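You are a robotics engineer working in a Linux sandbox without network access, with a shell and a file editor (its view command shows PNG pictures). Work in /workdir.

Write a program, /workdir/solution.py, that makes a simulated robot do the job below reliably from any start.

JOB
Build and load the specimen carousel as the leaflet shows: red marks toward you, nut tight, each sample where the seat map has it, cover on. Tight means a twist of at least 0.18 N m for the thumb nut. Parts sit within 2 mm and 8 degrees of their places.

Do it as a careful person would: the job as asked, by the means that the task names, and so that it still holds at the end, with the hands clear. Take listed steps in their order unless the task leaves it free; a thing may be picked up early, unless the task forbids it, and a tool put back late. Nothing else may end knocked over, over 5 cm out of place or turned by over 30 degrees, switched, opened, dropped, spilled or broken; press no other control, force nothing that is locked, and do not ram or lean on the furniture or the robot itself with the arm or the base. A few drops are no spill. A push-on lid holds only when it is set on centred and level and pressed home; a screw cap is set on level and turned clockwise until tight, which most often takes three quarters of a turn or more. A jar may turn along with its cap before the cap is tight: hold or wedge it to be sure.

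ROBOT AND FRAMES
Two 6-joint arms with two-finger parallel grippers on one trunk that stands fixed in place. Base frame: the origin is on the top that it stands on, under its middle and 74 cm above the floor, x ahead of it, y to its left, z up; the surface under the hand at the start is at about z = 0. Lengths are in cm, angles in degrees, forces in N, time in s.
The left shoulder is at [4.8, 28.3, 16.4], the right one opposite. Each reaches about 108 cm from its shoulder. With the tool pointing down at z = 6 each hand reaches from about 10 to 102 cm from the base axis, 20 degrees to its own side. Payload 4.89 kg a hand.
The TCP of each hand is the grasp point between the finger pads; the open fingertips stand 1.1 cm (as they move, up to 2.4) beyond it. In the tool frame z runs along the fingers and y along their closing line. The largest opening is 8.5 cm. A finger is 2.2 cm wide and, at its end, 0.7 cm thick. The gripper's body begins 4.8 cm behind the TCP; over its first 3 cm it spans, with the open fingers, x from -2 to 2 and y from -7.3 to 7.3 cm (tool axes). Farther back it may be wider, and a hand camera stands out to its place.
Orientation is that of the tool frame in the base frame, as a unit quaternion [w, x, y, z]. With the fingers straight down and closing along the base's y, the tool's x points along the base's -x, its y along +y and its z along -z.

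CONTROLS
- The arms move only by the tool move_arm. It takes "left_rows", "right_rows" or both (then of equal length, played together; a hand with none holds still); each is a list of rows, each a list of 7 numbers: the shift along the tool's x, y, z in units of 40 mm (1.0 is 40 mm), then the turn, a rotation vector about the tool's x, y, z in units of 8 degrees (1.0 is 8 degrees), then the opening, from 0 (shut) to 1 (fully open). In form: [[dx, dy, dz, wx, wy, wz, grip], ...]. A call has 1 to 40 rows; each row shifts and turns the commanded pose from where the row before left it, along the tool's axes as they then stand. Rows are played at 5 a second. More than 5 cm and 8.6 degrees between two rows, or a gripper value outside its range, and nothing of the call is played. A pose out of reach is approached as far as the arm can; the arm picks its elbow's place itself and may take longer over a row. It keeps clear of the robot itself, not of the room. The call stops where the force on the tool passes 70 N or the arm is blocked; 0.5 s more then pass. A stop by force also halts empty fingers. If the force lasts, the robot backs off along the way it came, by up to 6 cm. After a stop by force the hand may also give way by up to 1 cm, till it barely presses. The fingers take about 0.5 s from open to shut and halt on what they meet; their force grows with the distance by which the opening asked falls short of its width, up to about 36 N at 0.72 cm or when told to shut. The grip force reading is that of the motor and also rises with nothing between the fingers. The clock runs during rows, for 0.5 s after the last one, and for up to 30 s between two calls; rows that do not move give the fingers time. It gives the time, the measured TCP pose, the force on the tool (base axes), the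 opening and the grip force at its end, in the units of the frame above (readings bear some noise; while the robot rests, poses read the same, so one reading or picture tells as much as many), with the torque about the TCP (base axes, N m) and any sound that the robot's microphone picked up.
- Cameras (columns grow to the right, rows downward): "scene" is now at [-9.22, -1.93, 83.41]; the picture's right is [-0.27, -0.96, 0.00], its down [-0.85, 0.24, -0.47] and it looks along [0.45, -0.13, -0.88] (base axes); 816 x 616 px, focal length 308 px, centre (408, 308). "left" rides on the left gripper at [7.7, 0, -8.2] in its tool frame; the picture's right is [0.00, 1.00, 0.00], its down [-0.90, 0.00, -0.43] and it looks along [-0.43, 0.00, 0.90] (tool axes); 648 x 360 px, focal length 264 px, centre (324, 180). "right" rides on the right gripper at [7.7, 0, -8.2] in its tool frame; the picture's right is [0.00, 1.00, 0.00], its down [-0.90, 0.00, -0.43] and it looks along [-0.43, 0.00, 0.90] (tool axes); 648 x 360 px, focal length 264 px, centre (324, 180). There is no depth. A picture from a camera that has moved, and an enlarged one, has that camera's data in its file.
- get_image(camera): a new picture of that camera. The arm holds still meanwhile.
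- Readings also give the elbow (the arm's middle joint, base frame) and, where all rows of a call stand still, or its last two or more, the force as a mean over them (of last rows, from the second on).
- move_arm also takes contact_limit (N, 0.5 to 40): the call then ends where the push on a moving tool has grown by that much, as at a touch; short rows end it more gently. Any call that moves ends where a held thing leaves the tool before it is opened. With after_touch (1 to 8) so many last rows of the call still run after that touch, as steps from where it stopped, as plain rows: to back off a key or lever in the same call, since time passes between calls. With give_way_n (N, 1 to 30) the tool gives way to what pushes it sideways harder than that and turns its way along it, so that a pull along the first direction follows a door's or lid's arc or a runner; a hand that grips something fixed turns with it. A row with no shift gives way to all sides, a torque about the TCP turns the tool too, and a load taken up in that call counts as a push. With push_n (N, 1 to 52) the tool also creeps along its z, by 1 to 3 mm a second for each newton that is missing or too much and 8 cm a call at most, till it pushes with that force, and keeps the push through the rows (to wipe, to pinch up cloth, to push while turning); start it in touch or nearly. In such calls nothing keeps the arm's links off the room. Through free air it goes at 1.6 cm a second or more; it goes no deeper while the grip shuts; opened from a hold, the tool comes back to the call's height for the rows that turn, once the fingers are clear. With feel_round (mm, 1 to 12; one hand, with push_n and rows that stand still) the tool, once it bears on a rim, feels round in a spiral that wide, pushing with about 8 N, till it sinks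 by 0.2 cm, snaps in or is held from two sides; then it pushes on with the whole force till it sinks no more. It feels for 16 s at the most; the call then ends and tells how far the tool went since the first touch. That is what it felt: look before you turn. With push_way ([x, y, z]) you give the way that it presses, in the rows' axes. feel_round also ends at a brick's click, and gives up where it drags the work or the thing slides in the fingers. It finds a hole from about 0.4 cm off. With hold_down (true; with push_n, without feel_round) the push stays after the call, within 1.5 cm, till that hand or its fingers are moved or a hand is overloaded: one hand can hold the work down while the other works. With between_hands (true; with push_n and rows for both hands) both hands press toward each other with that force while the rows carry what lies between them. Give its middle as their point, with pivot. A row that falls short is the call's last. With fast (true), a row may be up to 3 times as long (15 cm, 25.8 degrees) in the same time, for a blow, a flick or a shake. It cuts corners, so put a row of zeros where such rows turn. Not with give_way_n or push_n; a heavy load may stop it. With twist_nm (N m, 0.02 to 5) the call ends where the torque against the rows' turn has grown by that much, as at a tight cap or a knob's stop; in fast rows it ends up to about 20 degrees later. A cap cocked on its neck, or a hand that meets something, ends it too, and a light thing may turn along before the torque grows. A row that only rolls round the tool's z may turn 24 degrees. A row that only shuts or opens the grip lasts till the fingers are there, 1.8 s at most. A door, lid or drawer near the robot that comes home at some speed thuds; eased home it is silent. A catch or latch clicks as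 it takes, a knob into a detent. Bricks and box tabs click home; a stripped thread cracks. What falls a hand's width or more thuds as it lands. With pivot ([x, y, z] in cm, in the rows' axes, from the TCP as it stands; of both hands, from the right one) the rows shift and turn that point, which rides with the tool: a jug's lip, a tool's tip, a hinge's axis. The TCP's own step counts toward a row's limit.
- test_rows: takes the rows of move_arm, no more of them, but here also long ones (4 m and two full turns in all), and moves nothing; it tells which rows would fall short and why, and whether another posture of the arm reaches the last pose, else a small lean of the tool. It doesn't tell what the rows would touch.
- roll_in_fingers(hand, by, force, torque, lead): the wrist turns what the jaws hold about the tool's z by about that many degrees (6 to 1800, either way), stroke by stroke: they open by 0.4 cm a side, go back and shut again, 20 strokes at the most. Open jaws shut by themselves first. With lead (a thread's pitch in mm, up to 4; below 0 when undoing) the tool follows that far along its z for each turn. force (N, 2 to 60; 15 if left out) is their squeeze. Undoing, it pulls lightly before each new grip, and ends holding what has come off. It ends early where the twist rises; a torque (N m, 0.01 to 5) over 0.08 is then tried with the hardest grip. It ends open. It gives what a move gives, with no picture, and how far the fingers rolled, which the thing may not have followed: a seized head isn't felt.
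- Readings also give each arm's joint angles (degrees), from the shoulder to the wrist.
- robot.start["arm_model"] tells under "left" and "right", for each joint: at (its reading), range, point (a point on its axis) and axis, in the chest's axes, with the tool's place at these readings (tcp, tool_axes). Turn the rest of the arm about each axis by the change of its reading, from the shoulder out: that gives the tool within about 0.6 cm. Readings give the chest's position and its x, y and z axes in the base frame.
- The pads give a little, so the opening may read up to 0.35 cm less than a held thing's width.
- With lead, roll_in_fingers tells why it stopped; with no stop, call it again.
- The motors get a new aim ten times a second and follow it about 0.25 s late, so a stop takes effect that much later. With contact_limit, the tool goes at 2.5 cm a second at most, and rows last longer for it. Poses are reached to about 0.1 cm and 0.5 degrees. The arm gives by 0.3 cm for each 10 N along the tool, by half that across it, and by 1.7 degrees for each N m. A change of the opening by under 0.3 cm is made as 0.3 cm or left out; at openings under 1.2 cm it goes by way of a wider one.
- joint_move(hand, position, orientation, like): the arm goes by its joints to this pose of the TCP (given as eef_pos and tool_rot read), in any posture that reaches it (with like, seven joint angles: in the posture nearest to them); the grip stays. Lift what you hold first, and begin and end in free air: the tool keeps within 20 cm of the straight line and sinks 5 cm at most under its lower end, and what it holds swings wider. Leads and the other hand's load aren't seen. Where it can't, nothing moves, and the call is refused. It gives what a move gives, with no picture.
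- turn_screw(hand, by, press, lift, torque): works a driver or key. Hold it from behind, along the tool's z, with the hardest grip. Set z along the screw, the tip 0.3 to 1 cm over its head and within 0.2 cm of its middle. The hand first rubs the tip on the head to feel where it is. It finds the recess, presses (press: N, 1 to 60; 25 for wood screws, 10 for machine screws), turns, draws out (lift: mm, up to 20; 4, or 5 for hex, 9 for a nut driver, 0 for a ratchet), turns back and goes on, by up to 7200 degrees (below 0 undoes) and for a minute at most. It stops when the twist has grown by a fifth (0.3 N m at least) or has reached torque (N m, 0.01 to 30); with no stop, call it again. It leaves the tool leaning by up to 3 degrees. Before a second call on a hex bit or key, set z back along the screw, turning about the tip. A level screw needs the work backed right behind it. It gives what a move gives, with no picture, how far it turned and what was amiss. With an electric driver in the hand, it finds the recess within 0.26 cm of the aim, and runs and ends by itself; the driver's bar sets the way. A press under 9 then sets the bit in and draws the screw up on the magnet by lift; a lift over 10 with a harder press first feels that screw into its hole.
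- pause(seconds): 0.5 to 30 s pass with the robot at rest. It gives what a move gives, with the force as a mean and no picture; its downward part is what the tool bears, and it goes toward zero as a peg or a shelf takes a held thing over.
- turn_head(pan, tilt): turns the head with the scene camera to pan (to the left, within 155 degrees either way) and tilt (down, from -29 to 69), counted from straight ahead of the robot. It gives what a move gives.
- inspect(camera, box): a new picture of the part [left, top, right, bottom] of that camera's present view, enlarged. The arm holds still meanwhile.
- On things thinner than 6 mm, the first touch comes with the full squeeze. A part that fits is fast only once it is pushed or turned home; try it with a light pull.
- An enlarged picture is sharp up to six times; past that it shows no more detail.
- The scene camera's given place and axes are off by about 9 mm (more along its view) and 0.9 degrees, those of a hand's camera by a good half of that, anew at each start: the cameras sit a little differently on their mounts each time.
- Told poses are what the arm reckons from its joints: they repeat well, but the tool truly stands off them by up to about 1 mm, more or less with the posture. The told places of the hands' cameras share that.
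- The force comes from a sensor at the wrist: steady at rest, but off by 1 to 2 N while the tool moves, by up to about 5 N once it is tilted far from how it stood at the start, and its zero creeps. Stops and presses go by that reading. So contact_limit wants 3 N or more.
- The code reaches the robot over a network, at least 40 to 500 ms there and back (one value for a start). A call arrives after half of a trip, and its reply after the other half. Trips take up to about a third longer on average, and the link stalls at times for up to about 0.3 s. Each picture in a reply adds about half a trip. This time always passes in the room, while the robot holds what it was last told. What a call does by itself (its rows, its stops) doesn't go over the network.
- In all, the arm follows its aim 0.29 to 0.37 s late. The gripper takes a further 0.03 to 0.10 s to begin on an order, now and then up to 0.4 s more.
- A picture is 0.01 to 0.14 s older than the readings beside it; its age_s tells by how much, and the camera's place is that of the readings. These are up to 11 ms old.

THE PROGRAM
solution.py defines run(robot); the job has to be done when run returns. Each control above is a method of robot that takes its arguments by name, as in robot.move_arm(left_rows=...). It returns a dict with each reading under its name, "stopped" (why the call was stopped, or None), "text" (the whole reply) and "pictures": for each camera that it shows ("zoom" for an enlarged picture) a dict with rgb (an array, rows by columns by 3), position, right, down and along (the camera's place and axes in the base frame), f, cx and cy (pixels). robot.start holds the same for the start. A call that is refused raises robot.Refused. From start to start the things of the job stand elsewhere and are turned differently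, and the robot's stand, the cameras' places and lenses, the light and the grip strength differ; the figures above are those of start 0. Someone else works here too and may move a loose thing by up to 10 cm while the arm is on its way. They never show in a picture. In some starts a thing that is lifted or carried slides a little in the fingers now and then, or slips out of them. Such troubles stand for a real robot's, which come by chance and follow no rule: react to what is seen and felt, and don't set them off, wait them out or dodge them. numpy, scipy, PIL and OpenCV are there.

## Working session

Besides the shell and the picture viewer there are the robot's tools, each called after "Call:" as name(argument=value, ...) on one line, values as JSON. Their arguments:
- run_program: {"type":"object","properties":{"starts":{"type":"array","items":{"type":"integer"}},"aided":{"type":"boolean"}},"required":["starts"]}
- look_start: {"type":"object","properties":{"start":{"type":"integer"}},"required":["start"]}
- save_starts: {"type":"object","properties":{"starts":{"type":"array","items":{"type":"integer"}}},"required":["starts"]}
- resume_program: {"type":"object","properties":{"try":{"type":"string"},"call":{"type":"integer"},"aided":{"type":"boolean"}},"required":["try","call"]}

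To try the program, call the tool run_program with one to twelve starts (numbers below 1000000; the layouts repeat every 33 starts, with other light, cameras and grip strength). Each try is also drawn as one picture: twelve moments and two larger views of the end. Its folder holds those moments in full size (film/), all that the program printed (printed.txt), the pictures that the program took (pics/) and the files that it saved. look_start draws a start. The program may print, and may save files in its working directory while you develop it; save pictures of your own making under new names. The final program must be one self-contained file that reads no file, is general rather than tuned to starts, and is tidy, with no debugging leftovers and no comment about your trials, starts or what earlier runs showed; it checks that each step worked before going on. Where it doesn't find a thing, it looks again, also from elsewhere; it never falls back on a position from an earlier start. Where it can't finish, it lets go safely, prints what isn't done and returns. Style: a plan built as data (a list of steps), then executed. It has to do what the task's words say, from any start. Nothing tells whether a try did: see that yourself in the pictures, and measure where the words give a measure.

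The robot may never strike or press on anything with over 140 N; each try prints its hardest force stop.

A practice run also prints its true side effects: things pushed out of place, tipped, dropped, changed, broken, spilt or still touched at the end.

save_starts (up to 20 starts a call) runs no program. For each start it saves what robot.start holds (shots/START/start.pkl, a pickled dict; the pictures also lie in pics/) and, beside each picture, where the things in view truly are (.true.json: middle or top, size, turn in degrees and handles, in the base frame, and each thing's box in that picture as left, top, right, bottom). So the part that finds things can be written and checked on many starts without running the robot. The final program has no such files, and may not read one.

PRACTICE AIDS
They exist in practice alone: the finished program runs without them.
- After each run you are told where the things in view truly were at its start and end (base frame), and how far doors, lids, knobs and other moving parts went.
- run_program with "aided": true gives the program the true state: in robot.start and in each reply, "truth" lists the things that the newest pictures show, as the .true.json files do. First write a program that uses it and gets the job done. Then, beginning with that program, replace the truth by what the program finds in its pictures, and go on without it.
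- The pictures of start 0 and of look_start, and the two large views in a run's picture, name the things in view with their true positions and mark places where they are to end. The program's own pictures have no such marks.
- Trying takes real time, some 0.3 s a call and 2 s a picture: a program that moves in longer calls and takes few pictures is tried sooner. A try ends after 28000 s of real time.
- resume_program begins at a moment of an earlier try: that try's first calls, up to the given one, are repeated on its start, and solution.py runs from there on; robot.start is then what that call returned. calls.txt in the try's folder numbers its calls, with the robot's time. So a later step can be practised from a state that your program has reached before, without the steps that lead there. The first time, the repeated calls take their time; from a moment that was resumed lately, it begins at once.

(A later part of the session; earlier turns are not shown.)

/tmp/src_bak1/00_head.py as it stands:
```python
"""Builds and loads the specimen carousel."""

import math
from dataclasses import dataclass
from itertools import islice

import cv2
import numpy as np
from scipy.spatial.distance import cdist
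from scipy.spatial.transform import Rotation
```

```bash
cd /workdir && cat src/00_head.py src/10_geom.py src/20_shapes.py
```

```text
"""Builds and loads the specimen carousel."""

import copy
import math
from dataclasses import dataclass
from itertools import compress, islice, product

import cv2
import numpy as np
from scipy.spatial.distance import cdist
from scipy.spatial.transform import Rotation
# ---------------------------------------------------------------- geometry
# Lengths are in cm and angles in degrees. A pose is a 4 x 4 matrix.

UP = np.array([0.0, 0.0, 1.0])


def unit(v):
    v = np.asarray(v, float)
    return v / np.maximum(np.linalg.norm(v, axis=-1, keepdims=True), 1e-12)


def wrap(angle, period=360.0):
    return (angle + period / 2) % period - period / 2


def heading(v):
    return math.degrees(math.atan2(v[1], v[0]))


def bearing(angle):
    return np.array([math.cos(math.radians(angle)), math.sin(math.radians(angle)), 0.0])


def turn(axis, angle=1.0):
    """Rotation matrix for the rotation vector axis * angle."""
    return cv2.Rodrigues(np.radians(np.asarray(axis, float) * angle))[0]


def turn_vector(rotation):
    return np.degrees(Rotation.from_matrix(rotation).as_rotvec())


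def pose_of(point=(0, 0, 0), rotation=None):
    pose = np.eye(4)
    pose[:3, 3] = point
    if rotation is not None:
        pose[:3, :3] = rotation
    return pose


def upright(point, yaw=0.0):
    return pose_of(point, turn(UP, yaw))


def inverse(pose):
    return pose_of(-pose[:3, :3].T @ pose[:3, 3], pose[:3, :3].T)


def place(pose, points):
    return np.asarray(points, float) @ pose[:3, :3].T + pose[:3, 3]


def shifted(pose, by):
    return pose_of(pose[:3, 3] + by, pose[:3, :3])


def lifted(pose, by):
    return shifted(pose, UP * by)


def swung(pose, about, rotation):
    """The pose turned about a point."""
    return pose_of(about + rotation @ (pose[:3, 3] - about), rotation @ pose[:3, :3])


def yaw_of(pose):
    return heading(pose[:3, 0])


def tilt_of(pose):
    return math.degrees(math.acos(np.clip(pose[2, 2], -1, 1)))


def gap(a, b):
    return float(np.linalg.norm(np.asarray(a)[:2] - np.asarray(b)[:2]))


def circle(radius, count, at=(0, 0)):
    angles = np.arange(count) * 2 * np.pi / count
    return np.c_[np.cos(angles), np.sin(angles)] * radius + at


def rectangle(half_x, half_y, at=(0, 0)):
    return np.array([[1, 1], [-1, 1], [-1, -1], [1, -1]]) * [half_x, half_y] + np.array(at, float)


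def segment_gaps(points, start, ends):
    """The distance of each point from each of the segments that fan out from start."""
    ways, points = np.atleast_2d(ends) - start, points - start
    lengths, dots = np.sum(ways ** 2, 1) + 1e-9, points @ ways.T
    share = np.clip(dots / lengths, 0, 1)
    return np.sqrt(np.maximum(np.sum(points ** 2, 1)[:, None] - 2 * share * dots + share ** 2 * lengths, 0))


class Convex:
    """A convex body that hides what lies behind it: its faces, and a ball round it."""

    def __init__(self, normals, offsets, ball):
        self.normals, self.offsets, self.ball = normals, offsets, ball

    @classmethod
    def prism(cls, corners, low, high):
        sides = np.roll(corners, -1, 0) - corners
        normals = unit(np.c_[sides[:, 1], -sides[:, 0], np.zeros(len(sides))])
        radius = math.hypot(np.linalg.norm(corners - corners.mean(0), axis=1).max(), (high - low) / 2)
        return cls(np.vstack([normals, UP, -UP]), np.r_[np.sum(normals[:, :2] * corners, 1), high, -low],
                   np.r_[corners.mean(0), (low + high) / 2, radius])

    def placed(self, pose, grown=0.0):
        normals = self.normals @ pose[:3, :3].T
        return Convex(normals, self.offsets + normals @ pose[:3, 3] + grown,
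                      np.r_[place(pose, self.ball[:3]), self.ball[3] + 2 * grown])

    def hides(self, points, eye):
        depth = self.offsets - 0.012 - points @ self.normals.T
        rate = (eye - points) @ self.normals.T
        crossing = depth / np.where(np.abs(rate) < 1e-9, 1e-9, rate)
        enters = np.where(rate < 0, crossing, 0).max(1)
        leaves = np.where(rate >= 0, crossing, 1).min(1)
        return np.maximum(enters, 0) < np.minimum(leaves, 1)


class Shape:
    """A part as upright convex prisms and the edges that show on them."""

    def __init__(self, spacing):
        self.spacing = spacing
        self.bodies, self.barrels = [], []
        self.points, self.tangents = np.zeros((0, 3)), np.zeros((0, 3))

    def line(self, start, end):
        start, end = np.array(start, float), np.array(end, float)
        count = max(2, int(np.linalg.norm(end - start) / self.spacing))
        along = np.linspace(0.08, 0.92, count)[:, None]
        self.points = np.vstack([self.points, start + along * (end - start)])
        self.tangents = np.vstack([self.tangents, np.tile(unit(end - start), (count, 1))])
        return self

    def outline(self, corners, z):
        for a, b in zip(corners, np.roll(corners, -1, 0)):
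            self.line([*a, z], [*b, z])
        return self

    def ring(self, radius, z, at=(0, 0)):
        count = max(14, int(2 * np.pi * radius / self.spacing))
        spokes = circle(1, count)
        self.points = np.vstack([self.points, np.c_[spokes * radius + at, np.full(count, z)]])
        self.tangents = np.vstack([self.tangents, np.c_[-spokes[:, 1], spokes[:, 0], np.zeros(count)]])
        return self

    def prism(self, corners, low, high, foot=True):
        self.bodies.append(Convex.prism(corners, low, high))
        self.outline(corners, high)
        if foot:
            self.outline(corners, low)
        for corner in corners:
            self.line([*corner, low], [*corner, high])
        return self

    def barrel(self, radius, low, high, at=(0, 0), foot=True, top=True):
        self.bodies.append(Convex.prism(circle(radius, 24 if radius > 0.5 else 12, at), low, high))
        self.barrels.append((np.array(at, float), radius, low, high))
        for z, shown in ((low, foot), (high, top)):
            if shown:
                self.ring(radius, z, at)
        return self

    def edges(self, eye):
        """The edge points that show from eye, and their directions, with the outlines of round parts."""
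        points, tangents = [self.points], [self.tangents]
        for at, radius, low, high in self.barrels:
            count = int((high - low) / self.spacing)
            half = math.degrees(math.acos(min(1.0, radius / max(gap(eye, at), 1e-6))))
            for side in (-half, half) if count and half > 30 else ():
                foot = np.r_[at, 0] + radius * bearing(heading(eye[:2] - at) + side)
                points.append(foot + np.outer(low + (np.arange(count) + 0.5) / count * (high - low), UP))
                tangents.append(np.tile(UP, (count, 1)))
        points, tangents = np.vstack(points), np.vstack(tangents)
        for body in self.bodies:
            seen = ~body.hides(points, eye)
            points, tangents = points[seen], tangents[seen]
        return points, tangents

    def blockers(self, pose, grown=0.0):
        return [body.placed(pose, grown) for body in self.bodies]
# ---------------------------------------------------------------- the parts
# Each part's frame has its origin under its middle and, once in place, x toward the back.

STAND_HALF, STAND_PLATE, STAND_TOP = (4.4, 6.05), 1.0, 3.5
SHUTTLE_TOP, POST_TOP, INDEX_AT = 1.4, 5.5, 1.82
SLEEVE_TOP, NUT_TOP = 1.2, 1.2
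FLANGE_TOP, PLATE_TOP, HUB_TOP, SEAT_CIRCLE = 0.18, 0.8, 2.0, 4.38
PIN_TOP, DISC_TOP, SAMPLE_TOP, DISC_RADIUS = 0.82, 1.19, 2.06, 0.95
COVER_TOP, KNOB_TOP = 3.8, 5.4
RACK_TOP = 1.6
DOWELS = ((-0.6, 1.7), (-0.6, -1.7))


def stand_shape():
    shape = Shape(0.2).prism(rectangle(*STAND_HALF), 0, STAND_PLATE, foot=False)
    shape.prism(rectangle(2.33, 2.94), STAND_PLATE, STAND_TOP)
    for screw in rectangle(3.5, 5.16):
        shape.ring(0.44, 1.28, screw)
    for at, radius in zip(DOWELS, (0.3, 0.2)):
        shape.barrel(radius, STAND_TOP, 4.26, at, foot=False).ring(radius - 0.1, 4.38, at)
    return shape


def rack_shape():
    shape = Shape(0.3).prism(rectangle(4.4, 11.2), 0, RACK_TOP, foot=False)
    for x in (-2.3, 2.3):
        for y in range(-2, 3):
            shape.ring(0.17, RACK_TOP, (x, 4.5 * y))
    return shape


def shuttle_shape():
    shape = Shape(0.12).prism(rectangle(2.3, 2.7), 0, SHUTTLE_TOP, foot=False)
    for at, radius in zip(DOWELS, (0.34, 0.24)):
        shape.ring(radius, SHUTTLE_TOP, at)
    shape.barrel(0.4, SHUTTLE_TOP, POST_TOP - 0.15, foot=False, top=False).ring(0.3, POST_TOP)
    shape.barrel(0.2, SHUTTLE_TOP, 3.58, (INDEX_AT, 0), foot=False, top=False)
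    return shape.ring(0.08, 3.73, (INDEX_AT, 0))


def turret_shape():
    shape = Shape(0.2).barrel(6.03, 0, FLANGE_TOP, foot=False).barrel(5.67, FLANGE_TOP, PLATE_TOP)
    shape.barrel(1.21, PLATE_TOP, HUB_TOP).ring(0.42, HUB_TOP).ring(0.27, PLATE_TOP, (INDEX_AT, 0))
    for seat in circle(SEAT_CIRCLE, 10):
        shape.ring(0.2, PLATE_TOP, seat)
    return shape


def sleeve_shape():
    return Shape(0.08).barrel(1.07, 0, SLEEVE_TOP, foot=False).ring(0.51, SLEEVE_TOP)


def nut_shape():
    shape = Shape(0.08).barrel(1.33, 0, NUT_TOP - 0.1, foot=False, top=False)
    return shape.ring(1.22, NUT_TOP).ring(0.46, NUT_TOP)


def cover_shape():
    shape = Shape(0.15).barrel(1.07, COVER_TOP, KNOB_TOP - 0.15).ring(0.94, KNOB_TOP)
    return shape.ring(6.0, COVER_TOP).ring(6.0, 0)


def finger_shape(opening):
    """The edges of the pads that face the camera, in the tool's frame."""
    shape, tip = Shape(0.1), finger_length(opening)
    for sign in (-1, 1):
        pad, seam, back = sign * (opening / 2 + np.array([0.02, 0.155, 0.675]))
        for x, y in ((-1.1, pad), (1.1, seam), (1.1, back)):
            shape.line([x, y, tip - 3.5], [x, y, tip - 0.8])
        shape.line([0.85, pad, tip + 0.04], [0.85, back, tip + 0.04]).line([1.1, seam, tip - 3.75], [1.1, back, tip - 3.75])
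    return shape


def sample_shape(sides):
    shape = Shape(0.07).barrel(0.16, 0, PIN_TOP, top=False).barrel(DISC_RADIUS, PIN_TOP, DISC_TOP)
    if sides:
        return shape.prism(circle(0.82, sides) @ turn(UP, 90)[:2, :2], DISC_TOP, SAMPLE_TOP)
    return shape.barrel(0.74, DISC_TOP, SAMPLE_TOP)


@dataclass(eq=False)
class Kind:
    """A kind of thing: its edges, the room it takes up, and where it belongs on the stand."""
    name: str
    shape: Shape
    body: tuple                # layers of (low, high, half sizes, radius)
    seat: np.ndarray = None    # its final pose in the stand's frame
    period: float = 0.0        # the turn after which it looks the same; 0 for a round thing
    colour: tuple = None       # of a sample's crystal

    @property
    def height(self):
        return self.body[-1][1]

    @property
    def radius(self):
        return max(math.hypot(*half) + radius for _, _, half, radius in self.body)

    @property
    def is_sample(self):
        return self.colour is not None

    def middle(self, pose):
        return place(pose, UP * self.height / 2)

    def solids(self, pose):
        return [Solid.standing(pose, *layer) for layer in self.body]

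    def hull(self):
        """Points on its outside, as balls with no radius."""
        rims = [(circle(radius, 12) if radius else rectangle(*half), z)
                for low, high, half, radius in self.body for z in (low, high)]
        return np.vstack([np.c_[rim, np.full(len(rim), z), np.zeros(len(rim))] for rim, z in rims])


def round_layer(low, high, radius):
    return low, high, (0, 0), radius


def sample_kind(name, seat, sides, colour):
    spot = SEAT_CIRCLE * bearing(180 + 36 * (seat - 1)) + UP * (TURRET_LEVEL + PLATE_TOP - PIN_TOP)
    body = (round_layer(0, PIN_TOP, 0.16), round_layer(PIN_TOP, DISC_TOP, DISC_RADIUS),
            round_layer(DISC_TOP, SAMPLE_TOP, 0.8))
    return Kind(name, sample_shape(sides), body, pose_of(spot), 360 / sides if sides else 0.0, colour)


TURRET_LEVEL = STAND_TOP + SHUTTLE_TOP + SLEEVE_TOP
STAND = Kind("stand", stand_shape(), ((0, 1.2, STAND_HALF, 0), (0, STAND_TOP, (2.33, 2.94), 0),
                                      (0, 4.4, (0.9, 2.0), 0)), period=360)
RACK = Kind("rack", rack_shape(), ((0, RACK_TOP, (4.4, 11.2), 0),), period=180)
SHUTTLE = Kind("shuttle", shuttle_shape(), ((0, SHUTTLE_TOP, (2.3, 2.7), 0), (0, 3.8, (2.0, 0.3), 0),
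                                            round_layer(0, POST_TOP, 0.4)), pose_of(UP * STAND_TOP), 360)
SLEEVE = Kind("sleeve", sleeve_shape(), (round_layer(0, SLEEVE_TOP, 1.07),), pose_of(UP * (STAND_TOP + SHUTTLE_TOP)))
TURRET = Kind("turret", turret_shape(), (round_layer(0, PLATE_TOP, 6.03), round_layer(0, HUB_TOP, 1.21)),
              pose_of(UP * TURRET_LEVEL), 360)
NUT = Kind("thumb nut", nut_shape(), (round_layer(0, NUT_TOP, 1.33),), pose_of(UP * (TURRET_LEVEL + HUB_TOP)))
COVER = Kind("cover", cover_shape(), (round_layer(0, COVER_TOP, 6.0), round_layer(0, KNOB_TOP, 1.07)),
             pose_of(UP * (TURRET_LEVEL + FLANGE_TOP)))
SAMPLES = [sample_kind(name, seat, sides, colour) for seat, (name, sides, colour) in enumerate([
    ("beam current cup", 0, (120, 120, 120)),
    ("garnet", 6, (170, 30, 30)),
    ("alumina", 0, (240, 240, 235)),
    ("malachite", 4, (30, 140, 60)),
    ("sulphur", 5, (235, 210, 40)),
    ("graphite", 0, (35, 35, 35)),
    ("rhodonite", 4, (240, 120, 170)),
    ("azurite", 5, (50, 80, 210)),
    ("carnelian", 4, (240, 110, 30)),
    ("fluorite", 6, (120, 50, 170)),
], 1)]
PARTS = [SHUTTLE, SLEEVE, TURRET, NUT, *SAMPLES, COVER]


@dataclass(eq=False)
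class Board:
    """A card that leans back over its foot plate."""
    half: tuple
    top: float
    lean: float

    def solids(self, pose):
        card = pose @ pose_of([-self.half[0], 0, 0], turn([0, 1, 0], self.lean)) @ pose_of([0.3, 0, 0])
        return [Solid.standing(pose, 0, 0.4, self.half),
                Solid.standing(card, 0, self.top / math.cos(math.radians(self.lean)), (0.3, self.half[1])),
                Solid.standing(pose @ pose_of([self.half[0] - 3.5, 0, 0]), 0, 18, (3.5, self.half[1]))]

    def rim(self, inset):
        """Points that far inside the card's foot and sides."""
        depth, width = self.half
        foot = [[inset - depth, y, 0] for y in np.linspace(2 - width, width - 2, 16)]
        slope = math.tan(math.radians(self.lean))
        return np.array(foot + [[z * slope - depth, side * (width - inset), z] for z in CARD_LEVELS for side in (-1, 1)])


CARD_LEVELS = (3, 6, 9, 12, 15, 18, 21, 24)
BOARDS = LEAFLET, SEAT_MAP = Board((9.65, 21.0), 26.6, 29.0), Board((8.2, 12.0), 25.7, 26.5)
```

```bash
cd /workdir && cat src/30_view.py src/40_arm.py src/45_route.py
```

```text
# ---------------------------------------------------------------- fitting shapes to pictures

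class View:
    """A picture with its pinhole camera. The mount corrects the camera's told pose."""

    def __init__(self, picture):
        self.rgb = picture["rgb"]
        axes = np.array([picture["right"], picture["down"], picture["along"]], float).T
        self.told = pose_of(picture["position"], Rotation.from_matrix(axes).as_matrix())
        self.mount = np.eye(4)
        self.f = float(picture["f"])
        self.centre = np.array([picture["cx"], picture["cy"]], float) - 0.5
        self.size = np.array(self.rgb.shape[1::-1])
        self.blockers, self.balls = [], np.zeros((0, 4))
        self.blurs = {}

    def behind(self, blockers):
        """The same view with more things in the way."""
        view = copy.copy(self)
        view.blockers = self.blockers + blockers
        return view

    @property
    def pose(self):
        return self.told @ self.mount

    @property
    def eye(self):
        return self.pose[:3, 3]

    def project(self, points):
        local = place(inverse(self.pose), points)
        return self.centre + self.f * local[..., :2] / np.maximum(local[..., 2:], 1e-3)

    def scale(self, point):
        """Pixels to a cm at that point."""
        return self.f / max(place(inverse(self.pose), point)[2], 1e-3)

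    def on_level(self, pixels, z):
        flat = (np.asarray(pixels, float) - self.centre) / self.f
        rays = np.concatenate([flat, np.ones_like(flat[..., :1])], -1) @ self.pose[:3, :3].T
        return self.eye + rays * (z - self.eye[2]) / np.minimum(rays[..., 2:], -1e-3)

    def shows(self, points, margin=2.0):
        """Which points lie in the picture and behind none of the known blockers."""
        points = np.atleast_2d(points)
        pixels = self.project(points)
        clear = np.all((pixels >= margin) & (pixels <= self.size - 1 - margin), 1)
        if not clear.any():
            return clear
        eye, middle = self.eye, points[clear].mean(0)
        spread = np.linalg.norm(points[clear] - middle, axis=1).max()
        bounds = np.vstack([*(body.ball for body in self.blockers), self.balls])
        near = segment_gaps(bounds[:, :3], eye, middle)[:, 0] < bounds[:, 3] + spread
        for body in compress(self.blockers, near):
            clear[clear] = ~body.hides(points[clear], eye)
        balls = self.balls[near[len(self.blockers):]]
        clear[clear] = np.all(segment_gaps(balls[:, :3], eye, points[clear]) > balls[:, 3:], 0)
        return clear

    def read(self, pixels, blur=0.7):
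        """Colours at pixel positions, given as an array of rows by columns by 2."""
        level = max(0, round(2 * math.log2(blur / 0.7)))
        if level not in self.blurs:
            self.blurs[level] = cv2.GaussianBlur(np.float32(self.rgb), (0, 0), 0.7 * 2 ** (level / 2))
        return cv2.remap(self.blurs[level], pixels.astype(np.float32), None, cv2.INTER_LINEAR,
                         borderMode=cv2.BORDER_REPLICATE)

    def colours(self, points, blur=0.7):
        return self.read(self.project(points)[None], blur)[0]

    def visible_edges(self, shape, pose):
        points, tangents = shape.edges(place(inverse(pose), self.eye))
        points, tangents = place(pose, points), tangents @ pose[:3, :3].T
        seen = self.shows(points)
        return points[seen], tangents[seen]

    def match(self, points, tangents, reach):
        """For each edge point: its normal in the picture, the way to the nearest clear edge, and that edge's strength."""
        pixels = self.project(points)
        along = unit(self.project(points + 0.01 * tangents) - pixels)
        normals = along[:, ::-1] * [1, -1]
        step = max(0.5, reach / 10)
        offsets = np.arange(-12, 13) * step
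        across = pixels[:, None] + normals[:, None] * offsets[:, None]
        profile = sum(self.read(across + along[:, None] * side * max(1.0, step), 0.8 * step)
                      for side in (-1.5, 0, 1.5)) / 3
        profile = profile * 8 / np.sqrt(profile.mean(1, keepdims=True) + 4)
        slope = np.linalg.norm(profile[:, 2:] - profile[:, :-2], axis=2) / min(2 * step, 2.0)
        before, here, after = slope[:, :-2], slope[:, 1:-1], slope[:, 2:]
        merit = np.where((here >= before) & (here > after), np.sqrt(here), 0)
        merit = merit * np.exp(-0.5 * (offsets[2:-2] / (0.6 * reach)) ** 2)
        rows, best = np.arange(len(points)), merit.argmax(1)
        before, here, after = before[rows, best], here[rows, best], after[rows, best]
        fraction = np.clip(0.5 * (before - after) / np.minimum(before - 2 * here + after, -1e-6), -1, 1)
        strength = np.where(merit[rows, best] > 0, here ** 2 / (here ** 2 + 16), 0)
        return normals, offsets[2:-2][best] + fraction * step, strength

    def slopes(self, points, normals):
        """How far each edge point moves along its normal in the picture for a shift of the point."""
        local = place(inverse(self.pose), points)
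        inward = -np.sum(normals * local[:, :2], 1) / local[:, 2]
        return (np.c_[normals, inward] * (self.f / local[:, 2:])) @ self.pose[:3, :3].T


def edge_terms(view, shape, pose, reach):
    """Weighted least-squares rows that pull the shape's edges onto the picture's."""
    points, tangents = view.visible_edges(shape, pose)
    if len(points) < 5:
        return np.zeros((0, 3)), np.zeros((0, 3)), np.zeros(0)
    pixels = max(2.0, reach * view.scale(pose[:3, 3]))
    normals, offsets, strength = view.match(points, tangents, pixels)
    spread = pixels / 2.5
    weights = np.sqrt(strength) / (1 + (offsets / (1.3 * spread)) ** 2) / spread
    return points, view.slopes(points, normals) * weights[:, None], offsets * weights


def agreement(views, shape, pose, tolerance=0.02):
    """The share of the shape's visible edges that the pictures bear out."""
    marks = [np.zeros(1)]
    for view in views:
        points, tangents = view.visible_edges(shape, pose)
        if len(points) >= 5:
            pixels = max(1.0, tolerance * view.scale(pose[:3, 3]))
            _, offsets, strength = view.match(points, tangents, 2.5 * pixels)
            marks.append(strength * np.exp(-0.5 * (offsets / pixels) ** 2))
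    marks = np.concatenate(marks)
    return float(marks.sum() / max(len(marks), 30))


def fit(views, shape, pose, reach, shift=(1, 1, 0.001), swing=(0.01, 0.01, 30), finest=0.02, axes=None):
    """Moves the pose till the shape's edges lie on the pictures'.

    shift and swing say how far the first pose may be off, along and about the given axes."""
    axes = np.eye(3) if axes is None else axes
    stiffness = 1 / np.r_[shift, np.radians(swing)] ** 2
    moved = np.zeros(6)
    rounds = int(2.5 * math.log2(max(reach / finest, 1.0))) + 3
    for span in np.maximum(reach * 0.5 ** (np.arange(rounds) / 2.5), finest):
        normal, pull = np.diag(stiffness), -stiffness * moved
        for view in views:
            points, slopes, offsets = edge_terms(view, shape, pose, span)
            rows = np.c_[slopes @ axes, np.cross(points - pose[:3, 3], slopes) @ axes]
            normal, pull = normal + rows.T @ rows, pull + rows.T @ offsets
        step = np.linalg.solve(normal, pull)
        moved += step
        pose = pose_of(pose[:3, 3] + axes @ step[:3], turn(np.degrees(axes @ step[3:])) @ pose[:3, :3])
    return pose


def calibrate(views, stand, finger_view, fingers, tool):
    """The camera mount and the stand's pose that fit the views of the stand, and the fingers at the tool."""
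    mount = np.eye(4)
    stiffness = 1 / np.array([0.6] * 3 + [0.012] * 3 + [2.0, 2.0, 0.1]) ** 2
    moved = np.zeros(len(stiffness))
    for span in np.maximum(0.8 ** np.arange(22), 0.03):
        normal, pull = np.diag(stiffness), -stiffness * moved
        marks = [(view, STAND.shape, stand, 1.0) for view in views] + [(finger_view, fingers, tool, 0.0)] * int(span < 0.25)
        for view, shape, pose, loose in marks:
            view.mount = mount
            points, slopes, offsets = edge_terms(view, shape, pose, span)
            axes = view.pose[:3, :3]
            rows = np.c_[-slopes @ axes, -np.cross(points - view.eye, slopes) @ axes,
                         loose * slopes[:, :2], loose * np.cross(points - pose[:3, 3], slopes)[:, 2]]
            normal, pull = normal + rows.T @ rows, pull + rows.T @ offsets
        step = np.linalg.solve(normal, pull)
        moved += step
        mount = mount @ pose_of(step[:3], turn(np.degrees(step[3:6])))
        stand = upright(stand[:3, 3] + [*step[6:8], 0], yaw_of(stand) + math.degrees(step[8]))
    return mount, stand
# ---------------------------------------------------------------- the arms and the room round them
# The left arm is the mirror image of the right one. Joints: pan, lift, elbow and three of the wrist.

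SHOULDER = np.array([6.0, -42.0, 16.4])
UPPER_ARM, FOREARM, WRIST_OFFSET, WRIST_LINK, HAND_LENGTH = 42.5, 39.2, 13.4, 10.0, 24.2
JOINT_LOW = np.array([-166, -90, 10, -60, 25, -170])
JOINT_HIGH = np.array([166, 105, 157.5, 265, 155, 170])
MIRROR = {"right": np.eye(4), "left": np.diag([1.0, -1.0, 1.0, 1.0])}
FULL_OPENING = 8.5


def tool_down(yaw, pitch=0.0):
    """Fingers down, the camera on the side opposite yaw; pitch swings the fingers toward yaw."""
    return turn(UP, yaw) @ turn([0, 1, 0], 180 - pitch)


def finger_length(opening):
    """How far the fingertips stand beyond the TCP."""
    return float(np.interp(opening, [1.3, 2.1, 3.0, 4.2, 6.0, 8.5], [2.45, 2.43, 2.36, 2.24, 1.88, 1.12]))


def joints_for(side, pose):
    """The joint angles that bring the tool to the pose, or None."""
    pose = MIRROR[side] @ pose @ MIRROR[side]
    along = pose[:3, 2]
    wrist = pose[:3, 3] - HAND_LENGTH * along - SHOULDER
    radius = math.hypot(*wrist[:2])
    if radius < WRIST_OFFSET + 1:
        return None
    pan = wrap(heading(wrist) - math.degrees(math.asin(WRIST_OFFSET / radius)))
    out, across = bearing(pan), bearing(pan + 90)
    link = unit(np.cross(along, across))
    far, high = (wrist - WRIST_LINK * link) @ out, (wrist - WRIST_LINK * link)[2]
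    bend = (far ** 2 + high ** 2 - UPPER_ARM ** 2 - FOREARM ** 2) / (2 * UPPER_ARM * FOREARM)
    if abs(bend) > 1:
        return None
    elbow = math.acos(bend)
    lift = math.atan2(far, high) - math.atan2(FOREARM * math.sin(elbow), UPPER_ARM + FOREARM * bend)
    nod = wrap(math.degrees(lift + elbow - math.atan2(link @ out, link[2]))) + 90
    swivel = math.acos(np.clip(along @ across, -1, 1))
    roll = math.atan2(-pose[:3, 0] @ np.cross(along, link), -pose[:3, 0] @ link)
    joints = np.array([pan, math.degrees(lift), math.degrees(elbow), nod, math.degrees(swivel), math.degrees(roll)])
    return joints if np.all((joints >= JOINT_LOW) & (joints <= JOINT_HIGH)) else None


def balls(start, end, radius, count):
    return np.c_[np.linspace(start, end, count), np.full(count, radius)]


def arm_at(side, joints):
    """The tool's pose, and balls (x, y, z, radius) that fill the upper arm, the forearm and the wrist."""
    out, across = bearing(joints[0]), bearing(joints[0] + 90)
    lift, bend, nod, swivel, roll = np.radians(joints[1:])

    def leaning(angle):
        return math.sin(angle) * out + math.cos(angle) * UP

    elbow = SHOULDER + UPPER_ARM * leaning(lift)
    wrist = elbow + FOREARM * leaning(lift + bend)
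    link = leaning(lift + bend - nod + math.pi / 2)
    knuckle = wrist + WRIST_OFFSET * across + WRIST_LINK * link
    along = math.cos(swivel) * across + math.sin(swivel) * np.cross(across, link)
    front = -math.cos(roll) * link - math.sin(roll) * np.cross(along, link)
    pose = pose_of(knuckle + HAND_LENGTH * along, np.c_[front, np.cross(along, front), along])
    upper = np.vstack([balls(SHOULDER - 14 * UP, SHOULDER, 7.0, 4), balls(SHOULDER, SHOULDER + 15 * across, 6.4, 4),
                       balls(SHOULDER + 13.8 * across, elbow + 13.8 * across, 5.2, 10),
                       balls(elbow + 15 * across, elbow, 6.2, 3)])
    fore = balls(elbow + 0.7 * across, wrist + 0.7 * across, 4.3, 11)
    inner = wrist + WRIST_OFFSET * across
    outer = np.vstack([balls(wrist - 2 * across, inner, 4.3, 4), balls(inner - 2 * link, knuckle, 4.3, 4),
                       balls(knuckle - 2 * along, knuckle + 10 * along, 4.3, 4)])
    mirror = MIRROR[side]
    return mirror @ pose @ mirror, upper @ mirror, fore @ mirror, outer @ mirror


def hand_balls(opening):
    """Balls that fill the gripper and its camera, in the tool's frame."""
    tip, half = finger_length(opening), opening / 2
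    finger = [[x, half + 0.35, tip - 0.36, 0.37] for x in (-0.75, -0.25, 0.25, 0.75)]
    finger += [[x, half + 0.66, tip - z, 0.7] for x in (-0.48, 0.48) for z in (1.4, 2.3, 3.2)]
    finger += [[0, half + 1.5, tip - 4.8, 1.5], [0, 3.6 + 0.5 * half, -4.6, 1.8], [0, 4.6 + 0.2 * half, -7, 2.1],
               [0, 2, -6.8, 2.2]]
    body = [[0, 0, -10, 4.1], [0, 0, -14, 4.3], [8, 0, -9.6, 2.4], [5, 0, -11.5, 2.3], [-4.3, 0, -10, 2.6]]
    return np.vstack([finger, finger @ MIRROR["left"], body])


def placed_balls(pose, local):
    return np.c_[place(pose, local[:, :3]), local[:, 3]]


def ball_gap(one, other):
    return float(np.min(cdist(one[:, :3], other[:, :3]) - one[:, 3:] - other[:, 3]))


class Solid:
    """An obstacle: a box about the pose, grown round its upright edges by radius."""

    def __init__(self, pose, half, radius=0.0):
        self.pose, self.back, self.half, self.radius = pose, inverse(pose), np.array(half, float), radius

    @classmethod
    def standing(cls, pose, low, high, half=(0, 0), radius=0.0):
        return cls(pose @ pose_of(UP * (low + high) / 2), [*half, (high - low) / 2], radius)

    def distance(self, points):
        x, y, z = (np.abs(place(self.back, points)) - self.half).T
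        flat = np.hypot(np.maximum(x, 0), np.maximum(y, 0)) + np.minimum(np.maximum(x, y), 0) - self.radius
        return np.hypot(np.maximum(flat, 0), np.maximum(z, 0)) + np.minimum(np.maximum(flat, z), 0)

    def blocker(self, grown=0.0):
        spokes = circle(1, 12) @ turn(UP, 15)[:2, :2]
        outline = spokes * (self.radius + 1e-3) + np.sign(spokes) * self.half[:2]
        return Convex.prism(outline if self.radius else rectangle(*self.half[:2]), -self.half[2], self.half[2]).placed(
            self.pose, grown)


def solid_gaps(solids, spheres):
    """How far each ball is from the nearest solid."""
    return np.min([solid.distance(spheres[:, :3]) for solid in solids], axis=0) - spheres[:, 3]


TABLE = Solid.standing(np.eye(4), -20, 0, (200, 200))
MAST = [Solid.standing(np.eye(4), 0, 4.4, radius=5.0), Solid.standing(np.eye(4), 0, 9, radius=4.2),
        Solid.standing(pose_of([-2, 0, 0]), 9, 11, (8.8, 2.0), 0.5),
        Solid.standing(pose_of([-1, 0, 10], turn([0, 1, 0], -13.3)), 0, 25, radius=2.7),
        Solid.standing(pose_of([-7.5, 0, 0]), 30, 72, (2, 0), 2.8),
        Solid.standing(pose_of([-10, 0, 0]), 70, 90, radius=9)]
BOUNDS = [Solid.standing(pose_of(middle), -20, 200, half)
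          for middle, half in (((0, 130, 0), (200, 50)), ((0, -130, 0), (200, 50)), ((-90, 0, 0), (50, 200)))]
# ---------------------------------------------------------------- routes
# A path is a list of tool poses, one row apart.

def paced(leg, shift=4.4, swing=7.8):
    """The poses along leg(0..1), a row apart and gentle at both ends."""
    marks = np.linspace(0, 1, 17)
    fine = [leg(mark) for mark in marks]
    effort = np.cumsum([0] + [
        max(np.linalg.norm(b[:3, 3] - a[:3, 3]) / shift, np.linalg.norm(turn_vector(a[:3, :3].T @ b[:3, :3])) / swing)
        for a, b in zip(fine, fine[1:])])
    if effort[-1] < 1e-3:
        return []
    shares = np.ones(math.ceil(effort[-1]) + 1)
    shares[[0, -1]] = 0.5
    return [leg(mark) for mark in np.interp(np.cumsum(shares) / shares.sum() * effort[-1], effort, marks)]


def straight(start, end, shift=4.4, swing=7.8):
    way, turning = end[:3, 3] - start[:3, 3], turn_vector(end[:3, :3] @ start[:3, :3].T)
    return paced(lambda t: pose_of(start[:3, 3] + t * way, turn(turning, t) @ start[:3, :3]), shift, swing)


def sweep(side, start, end):
    """The path along which every joint turns evenly, or None."""
    first, last = joints_for(side, start), joints_for(side, end)
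    if first is None or last is None:
        return None
    return paced(lambda t: arm_at(side, first + t * (last - first))[0])


class Space:
    """What one arm has to keep clear of: solids, the other arm and itself."""

    def __init__(self, side, opening, solids, other, load=None):
        self.side, self.solids, self.other = side, solids, other
        self.hand = hand_balls(opening) if load is None else np.vstack([hand_balls(opening), load])

    def arm_balls(self, poses):
        return np.vstack([np.vstack([*arm_at(self.side, joints_for(self.side, pose))[1:], placed_balls(pose, self.hand)])
                          for pose in poses])

    def rooms(self, poses):
        """The smallest gap that each pose leaves; the links need more of it than the hand."""
        spheres, least = [], []
        for pose in poses:
            joints = joints_for(self.side, pose)
            if joints is None:
                return np.full(len(poses), -99.0)
            _, upper, fore, wrist = arm_at(self.side, joints)
            hand = placed_balls(pose, self.hand)
            spheres.append(np.vstack([hand, np.vstack([upper[8:], fore, wrist]) + [0, 0, 0, 0.7]]))
            least.append(min(ball_gap(upper, np.vstack([wrist[4:], hand])) - 2.2, ball_gap(fore, hand) - 2.2,
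                             ball_gap(self.other, np.vstack([upper, fore, wrist, hand])) - 3.0))
        return np.minimum(least, solid_gaps(self.solids, np.vstack(spheres)).reshape(len(poses), -1).min(1))

    def room(self, poses):
        return float(self.rooms(poses).min())

    def routes(self, start, goal):
        """Paths from start to goal that keep clear, the simplest first. They may be tight only near their ends."""
        ends = [(pose[:3, 3], self.room([pose]) - 0.15) for pose in (start, goal)]
        for stops in self.detours(start, goal):
            legs = [straight(start, stops[0]), *(sweep(self.side, a, b) for a, b in zip(stops, stops[1:])),
                    straight(stops[-1], goal)]
            if any(leg is None for leg in legs):
                continue
            path = sum(legs, [])
            need = [min(1.5, *(room + 0.25 * gap(pose[:3, 3], point) for point, room in ends)) for pose in path]
            if not path or np.all(self.rooms(path) >= need):
                yield path

    def detours(self, start, goal):
        def raised(pose, level):
            return lifted(pose, max(0.0, level - pose[2, 3]))

        levels = (0, 7, 10, 13, 17, 22, 28, 34, 42, 50)
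        for level in levels:
            yield raised(start, level), raised(goal, level)
        dice = np.random.default_rng(1)
        first, last = joints_for(self.side, start), joints_for(self.side, goal)
        for _ in range(150 if first is not None and last is not None else 0):
            via = first + dice.uniform() * (last - first) + dice.normal(0, [25, 0, 0, 0, 0, 50])
            via[1:3] = dice.uniform(-35, 35), dice.uniform(45, 115)
            via[3:5] = via[1] + via[2], 90
            yield raised(start, dice.choice(levels)), arm_at(self.side, via)[0], raised(goal, dice.choice(levels))
```

```bash
cd /workdir && cat src/50_hand.py src/55_cell.py src/60_grips.py src/65_plan_view.py src/75_survey.py
```

```text
# ---------------------------------------------------------------- one hand

class Trouble(Exception):
    """A step didn't work out."""


class Hand:
    """One arm with its gripper and its camera."""

    def __init__(self, robot, side):
        self.robot, self.side = robot, side
        self.read(robot.start)
        self.opening = min(self.width, FULL_OPENING)
        picture = self.robot.start["pictures"].get(side) or robot.get_image(camera=side)["pictures"][side]
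        self.lens = picture
        self.camera = inverse(self.pose) @ View(picture).told
        self.mount = np.eye(4)
        self.held, self.hold = None, None

    def read(self, reply):
        side = self.side
        rotation = Rotation.from_quat(np.roll(reply[f"{side}_tool_rot"], -1)).as_matrix()
        self.pose = pose_of(reply[f"{side}_eef_pos"], rotation)
        self.joints = np.delete(reply[f"{side}_joint angles"], 2)
        self.width = reply[f"{side}_width"]
        self.force = np.array(reply[f"{side}_wrist_force"], float)
        self.torque = np.array(reply[f"{side}_ft_torque"], float)
        self.stopped = reply.get("stopped")
        return reply

    def rows(self, path):
        grip = float(np.clip(self.opening / FULL_OPENING, 0, 1))
        steps = [inverse(a) @ b for a, b in zip([self.pose] + path, path)]
        return [[*map(float, step[:3, 3] / 4), *map(float, turn_vector(step[:3, :3]) / 8), grip] for step in steps]

    def send(self, rows, **options):
        return self.read(self.robot.move_arm(**{f"{self.side}_rows": rows}, **options))

    def can_follow(self, path):
        stride = math.ceil(len(path) / 39)
        rows = self.rows(path[::-1][::stride][::-1])
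        return not any("fall short" in key for key in self.robot.test_rows(**{f"{self.side}_rows": rows}))

    def follow(self, path, **options):
        """Plays the path, and tells whether the tool came to its end."""
        if not path:
            return True
        rows = self.rows(path)
        for first in range(0, len(rows), 40):
            self.send(rows[first:first + 40], **options)
            if self.stopped:
                return False
        miss = inverse(self.pose) @ path[-1]
        return np.linalg.norm(miss[:3, 3]) < 1.2 and np.linalg.norm(turn_vector(miss[:3, :3])) < 4

    def move(self, goal, shift=3.0, **options):
        return self.follow(straight(self.pose, goal, shift), **options)

    def set_opening(self, opening):
        self.opening = opening
        self.send(self.rows([self.pose]))

    def balls(self):
        _, *links = arm_at(self.side, self.joints)
        return np.vstack([*links, placed_balls(self.pose, hand_balls(self.width))])

    def load(self):
        return None if self.held is None else placed_balls(self.hold, self.held.hull())

    def view_from(self, pose, picture=None):
        """The picture as taken from this pose of the tool, with the gripper and the arm in the way."""
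        tip, half = finger_length(self.width), self.width / 2
        view = View(self.lens if picture is None else picture)
        view.told, view.mount = pose @ self.camera, self.mount
        view.blockers = [Convex.prism(rectangle(x, y, (0, sign * (half + out))), low, high).placed(pose, 0.05)
                         for sign in (-1, 1) for x, y, out, low, high in (
                             (1.1, 0.36, 0.36, tip - 3.8, tip), (0.8, 0.67, 0.67, tip - 3.8, tip - 0.6),
                             (1.9, 2.5, 2.3, -8, tip - 3.4))]
        joints = self.joints if pose is self.pose else joints_for(self.side, pose)
        view.balls = np.vstack(arm_at(self.side, joints)[1:3])
        return view

    def enlarge(self, box):
        reply = self.robot.inspect(camera=self.side, box=[int(edge) for edge in box])
        return self.view_from(self.pose, reply["pictures"]["zoom"])

    def box_round(self, points, border):
        """The smallest box of the picture's own proportions that takes in the points."""
        whole = self.view_from(self.pose)
        pixels = whole.project(points)
        spare = border * whole.scale(points.mean(0))
        low, high = np.maximum(pixels.min(0) - spare, 0), np.minimum(pixels.max(0) + spare, whole.size)
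        steps = np.gcd(*whole.size)
        size = whole.size // steps * np.clip(math.ceil(np.max((high - low) / whole.size) * steps), steps // 6, steps)
        corner = np.clip(np.round((low + high - size) / 2), 0, whole.size - size)
        return [*corner, *(corner + size)]
# ---------------------------------------------------------------- both arms among the things

PARKS = [np.array([pan, lift, elbow, lift + elbow, 90, roll], float) for lift, elbow in ((-20, 100), (-5, 35))
         for pan in (15, -10, -35, -70, -105, -135, -160) for roll in (0, 90)]


class Cell:
    """The two hands, and what is known of the table."""

    def __init__(self, robot):
        self.hands = [Hand(robot, "right"), Hand(robot, "left")]
        self.where = {}
        self.unknown = [Solid.standing(pose_of([70, 0, 0]), 0, 27, (44, 50))]

    def other(self, hand):
        return self.hands[hand is self.hands[0]]

    def solids(self, without=()):
        known = [solid for kind, pose in self.where.items() if kind not in without for solid in kind.solids(pose)]
        return [TABLE, *MAST, *BOUNDS, *self.unknown, *known]

    def space(self, hand, opening, without=(), load=None, parked=False):
        """With parked, only the other arm's foot counts, since the rest of it can make way."""
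        other = self.other(hand).balls()
        return Space(hand.side, opening, self.solids(without), other[:4] if parked else other, load)

    def parks(self, hand, poses, opening):
        """Postures of the other arm that leave room for the hand at these poses, the nearest first."""
        other, needed = self.other(hand), self.space(hand, opening).arm_balls(poses)
        found = []
        for joints in PARKS:
            pose, *links = arm_at(other.side, joints)
            room = ball_gap(np.vstack([*links, placed_balls(pose, hand_balls(other.width))]), needed)
            if room > 3.5:
                effort = np.abs(joints - other.joints) @ [1, 1, 1, 0, 0, 0.3]
                found.append((effort + 40 * max(0.0, 7 - room), pose))
        return [pose for _, pose in sorted(found, key=lambda entry: entry[0])]

    def drive(self, hand, goal):
        """Takes the first clear route that the arm can follow; False if there is none."""
        space = self.space(hand, max(hand.opening, hand.width), load=hand.load())
        for path in islice(space.routes(hand.pose, goal), 6):
            if not path or hand.can_follow(path):
                if not hand.follow(path):
                    raise Trouble(f"the {hand.side} arm was stopped on its way")
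                return True
        return False

    def make_way(self, hand, poses):
        other = self.other(hand)
        if ball_gap(other.balls(), self.space(hand, hand.opening).arm_balls(poses)) < 6:
            any(self.drive(other, pose) for pose in self.parks(hand, poses, hand.opening)[:5])

    def reach(self, hand, goal, ahead=()):
        """Brings the tool to the goal, with the other arm clear of the way and of the poses ahead; False if it can't."""
        space = self.space(hand, max(hand.opening, hand.width), load=hand.load(), parked=True)
        path = next(space.routes(hand.pose, goal), None)
        if path is not None:
            self.make_way(hand, [hand.pose, *path, *ahead])
        return path is not None and self.drive(hand, goal)

    def travel(self, hand, goal, ahead=()):
        if not self.reach(hand, goal, ahead):
            raise Trouble(f"no clear way for the {hand.side} arm")

    def furnished(self, hand, view):
        """The view with the other arm, the mast and the boards in the way."""
        tall = MAST + [solid for board in BOARDS if board in self.where for solid in board.solids(self.where[board])]
        view = view.behind([solid.blocker(0.3) for solid in tall])
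        view.balls = np.vstack([view.balls, self.other(hand).balls()])
        return view

    def look_at(self, hand, points, border=0.5):
        return self.furnished(hand, hand.enlarge(hand.box_round(np.atleast_2d(points), border)))

    def scan(self, hand, points, zoom):
        """Enlarged pictures of those tiles of the camera's view that show some of the points."""
        whole = self.furnished(hand, hand.view_from(hand.pose))
        tile = whole.size // zoom
        cells = np.unique((whole.project(points[whole.shows(points)]) + 0.5) // tile, axis=0)
        return [self.furnished(hand, hand.enlarge([*(cell * tile), *((cell + 1) * tile)])) for cell in cells]

    def viewpoints(self, points, distance, hands, taken):
        """Hands and poses from which the points show, the best first; eyes taken before are avoided."""
        middle, found = points.mean(0), []
        for hand in hands:
            space = self.space(hand, hand.opening, parked=True)
            for yaw, pitch in product(range(0, 360, 30), (0, 18, -18)):
                turned = pose_of(rotation=tool_down(yaw, pitch))
                pose = shifted(turned, middle - place(turned @ hand.camera, distance * unit([0, -0.12, 1])))
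                if space.room([pose]) < 1.5:
                    continue
                view = self.furnished(hand, hand.view_from(pose))
                view.balls = np.vstack([view.balls[:-len(hand.balls())], space.other])
                alike = max((unit(eye - middle) @ unit(view.eye - middle) for eye in taken), default=0.0)
                effort = np.abs(joints_for(hand.side, pose) - hand.joints) @ [1, 1, 1, 0, 0, 0.5]
                merit = view.shows(points).mean() - 3 * max(0.0, alike - 0.82) - effort / 1500 - abs(pitch) / 500
                found.append((merit, hand, pose))
        return [(hand, pose) for _, hand, pose in sorted(found, key=lambda entry: -entry[0])]

    def face(self, points, distance, hands=None, taken=()):
        """Brings a camera to where it sees the points, and tells whose it is."""
        for hand, pose in self.viewpoints(np.atleast_2d(points), distance, hands or self.hands, taken)[:6]:
            if self.reach(hand, pose):
                return hand
        raise Trouble("no camera can be brought to look there")
# ---------------------------------------------------------------- choosing a grip

# For each part: the level that the fingertips stay above, and its widths by the hand's turn.
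HOLDS = {SHUTTLE: (0.1, {0: 5.4, 180: 5.4, 90: 4.6, 270: 4.6}),
         **{kind: (floor, dict.fromkeys(range(0, 360, 15), width)) for kind, floor, width in (
             (SLEEVE, 0.0, 2.14), (TURRET, PLATE_TOP, 2.42), (NUT, 0.0, 2.6), (COVER, COVER_TOP, 2.14))}}
DISC_LEVEL = (PIN_TOP + DISC_TOP) / 2
SPARE_TO_PICK, SPARE_TO_LET_GO = 1.2, 0.6


@dataclass(eq=False)
class Grip:
    tool: np.ndarray    # the tool's pose in the part's frame
    width: float


def grip_at(point, rotation, width, deeper=0.0, aside=0.0):
    tips = np.asarray(point, float) + rotation @ [aside, 0, deeper]
    return Grip(pose_of(tips - finger_length(width) * rotation[:, 2], rotation), width)


def grips(kind, pose, pitch):
    """The grips that lean by pitch from the part's axis, about the fingers' closing line."""
    if kind.is_sample:
        uphill = heading(pose[2, :2])
        return [grip_at(UP * DISC_LEVEL, tool_down(uphill + yaw, pitch), 2 * DISC_RADIUS, 0.13,
                        float(np.clip(pitch / 30, -0.5, 0.5))) for yaw in range(0, 360, 15)]
    floor, widths = HOLDS[kind]
    level = floor + 0.22 + math.sin(math.radians(abs(pitch)))
    return [grip_at(UP * level, tool_down(yaw, pitch), width) for yaw, width in widths.items()]


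def backed(pose, by):
    return pose @ pose_of([0, 0, -by])


def lean_of(tool):
    return 180 - tilt_of(tool)
# ---------------------------------------------------------------- the table from above

def grid(middle, half, step, z=0.0):
    """Level cells round the middle, as an array of rows by columns by 3."""
    x, y = (at + step * np.arange(-int(far / step), int(far / step) + 1) for at, far in zip(middle, half))
    return np.dstack([*np.meshgrid(x, y, indexing="ij"), np.full((len(x), len(y)), z)])


def work_area(stand, step):
    """The cells of the table that the parts may lie on."""
    return grid(place(stand, [0, 2.5, 0]), (27, 54), step)


class Sighting:
    """Views taken from one place, and the colour that the table has in them."""

    def __init__(self, views, ground):
        self.views = views
        colours, seen = self.plan_view(ground)
        self.table = np.median(colours[seen], axis=0) if seen.any() else np.full(3, 128.0)

    def plan_view(self, cells):
        """The colours of the cells, and which cells are seen."""
        colours, seen = np.zeros(cells.shape, np.float32), np.zeros(cells.shape[:2], bool)
        for view in self.views:
            shown = view.shows(cells.reshape(-1, 3), -0.5).reshape(seen.shape)
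            if shown.any():
                colours[shown] = view.read(view.project(cells))[shown]
                seen |= shown
        return colours, seen


def contrast(colours, ground):
    """How the colours differ from the ground in tint and in brightness."""
    ratio = np.log((colours + 8.0) / (ground + 8.0))
    shade = ratio.mean(-1)
    return np.linalg.norm(ratio - shade[..., None], axis=-1), shade


def unlike(colours, ground):
    """1 or more where the colours clearly stand out from the ground; a shadow counts little."""
    tint, shade = contrast(colours, ground)
    return np.hypot(tint / 0.15, shade / np.where(shade < 0, 0.8, 0.5))


def paper(colours, ground):
    tint, shade = contrast(colours, ground)
    return np.minimum(tint / 0.14, (shade + 0.7) / 0.3)


def blue(colours, _):
    return 3 * (colours[..., 2] - colours[..., 0]) / (colours[..., 2] + colours[..., 0] + 40)


def consensus(sightings, cells, measure):
    """The least measure(colours, table's colour) that a sighting gives each cell, or NaN where none sees it."""
    least = np.full(cells.shape[:2], np.nan, np.float32)
    for sighting in sightings:
        colours, seen = sighting.plan_view(cells)
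        least[seen] = np.fmin(least, measure(colours, sighting.table))[seen]
    return least


def match_pattern(sightings, cells, measure, inside, outside, yaws, allowed=True):
    """The pose among the cells at which the measure holds at the inside points and not at the outside ones.

    It comes with a score, which is 1 at best."""
    step = cells[1, 0, 0] - cells[0, 0, 0]
    rows, columns = cells.shape[:2]
    spare = int(np.linalg.norm(outside[:, :2], axis=1).max() / step) + 2
    wider = grid(cells.mean((0, 1)), (np.array([rows, columns]) // 2 + spare + 0.5) * step, step)
    fields = {z: np.nan_to_num(np.clip(consensus(sightings, wider + UP * z, measure), 0, 1), nan=0.5)
              for z in {*inside[:, 2], *outside[:, 2]}}
    scores = np.zeros((len(yaws), rows, columns), np.float32)
    for score, yaw in zip(scores, yaws):
        for points, sign in ((inside, 1), (outside, -1)):
            for (row, column), z in zip(np.rint(points @ turn(UP, yaw)[:2].T / step).astype(int) + spare, points[:, 2]):
                score += fields[z][row:row + rows, column:column + columns] * (sign / len(points))
    scores = np.where(allowed, cv2.GaussianBlur(scores.transpose(1, 2, 0), (0, 0), 0.8).reshape(rows, columns, -1).transpose(2, 0, 1), -1)
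    index, row, column = np.unravel_index(scores.argmax(), scores.shape)
    return upright(cells[row, column], yaws[index]), float(scores.max())


def frame_points(half, z):
    """Points along the sides of a rectangle."""
    corners = rectangle(*half)
    flat = np.vstack([np.linspace(a, b, 11)[1:-1] for a, b in zip(corners, np.roll(corners, -1, 0))])
    return np.c_[flat, np.full(len(flat), z)]


def find_block(sightings, cells, measure, half, z, rim, allowed=True):
    return match_pattern(sightings, cells, measure, frame_points(np.subtract(half, rim), z),
                         frame_points(np.add(half, rim), z), np.arange(0, 180, 5), allowed)


def find_boards(sightings, stand):
    """The leaflet and the seat map, which stand behind the stand and face it."""
    cells = grid(place(stand, [29, 5, 0]), (9, 42), 0.5)
    found, free = {}, True
    for board in BOARDS:
        found[board], _ = match_pattern(sightings, cells, paper, board.rim(0.8), board.rim(-0.8),
                                        yaw_of(stand) + np.arange(-24, 25, 2), free)
        free = np.abs(place(inverse(found[board]), cells)[..., 1]) > LEAFLET.half[1] + SEAT_MAP.half[1] - 3
    return found
# ---------------------------------------------------------------- getting to know the table

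LOOKOUTS = [([50, -22, 50], 90), ([35, -22, 50], 90), ([65, -22, 45], 90)]
SURVEY_OPENING = 2.0


def outside_of(kind, pose):
    return place(pose, kind.hull()[:, :3])


def find_stand(cell):
    """Looks down from high up with both hands till the stand is found, and which way it faces."""
    for hand in cell.hands:
        hand.opening = SURVEY_OPENING
        hand.move(lifted(hand.pose, max(1.0, 40 - hand.pose[2, 3])), 4.4)
    cells = grid((50, 0), (45, 40), 0.5)
    for point, yaw in LOOKOUTS:
        for hand in cell.hands:
            mirror = MIRROR[hand.side]
            cell.travel(hand, mirror @ pose_of(point, tool_down(yaw, -8)) @ mirror)
        coarse = cells[::8, ::8]
        sightings = [Sighting(cell.scan(hand, coarse.reshape(-1, 3), 1), coarse) for hand in cell.hands]
        rough, _ = find_block(sightings, cells, blue, STAND_HALF, STAND_PLATE, 1.0)
        views = [cell.look_at(hand, outside_of(STAND, rough), 1.5) for hand in cell.hands]
        fits = [(view, fit([view], STAND.shape, rough @ upright((0, 0, 0), flip), 1.2, (2, 2, 0.5)))
                for view in views for flip in (0, 180)]
        view, pose = max(fits, key=lambda entry: agreement(entry[:1], STAND.shape, entry[1]))
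        if agreement([view], STAND.shape, pose) > 0.4:
            cell.where[STAND] = lifted(pose, -pose[2, 3])
            return views
    raise Trouble("the stand isn't to be seen")


def calibrate_camera(cell, hand, far_view):
    """Finds how the hand's camera sits on its mount, from the stand and the hand's own fingers."""
    marks, views = outside_of(STAND, cell.where[STAND]), [far_view]
    for _ in range(3):
        cell.face(marks, 21, [hand], [view.eye for view in views[1:]])
        views.append(cell.look_at(hand, marks, 1.2))
    fingers = finger_shape(hand.width)
    finger_view = hand.enlarge(hand.box_round(place(hand.pose, fingers.points), 0.5))
    finger_view.blockers = []
    cell.debug[hand.side] = views, finger_view, hand.width, hand.pose, cell.where[STAND]
    hand.mount[:], stand = calibrate(views, cell.where[STAND], finger_view, fingers, hand.pose)
    return stand


def take_sighting(cell, hand, area, zoom):
    """Scans the area from where the hand is, but for what lies behind the boards."""
    return Sighting(cell.scan(hand, area.reshape(-1, 3), zoom), area)


def survey(cell):
    far_views = find_stand(cell)
    stand = cell.where[STAND]
    area = work_area(stand, 3)
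    sightings = [take_sighting(cell, hand, area, 3) for hand in cell.hands]
    cell.where.update(find_boards(sightings, stand))
    cell.unknown = [Solid.standing(np.eye(4), 0, 6, (200, 200))]
    for hand, view in zip(cell.hands, far_views):
        stand = cell.where[STAND] = calibrate_camera(cell, hand, view)
    for side in (-1, 1):
        half = grid(place(stand, [-1, 2.5 + 23 * side, 0]), (22, 24), 4).reshape(-1, 3)
        sightings.append(take_sighting(cell, cell.face(half, 42), area, 3))
    return sightings
```

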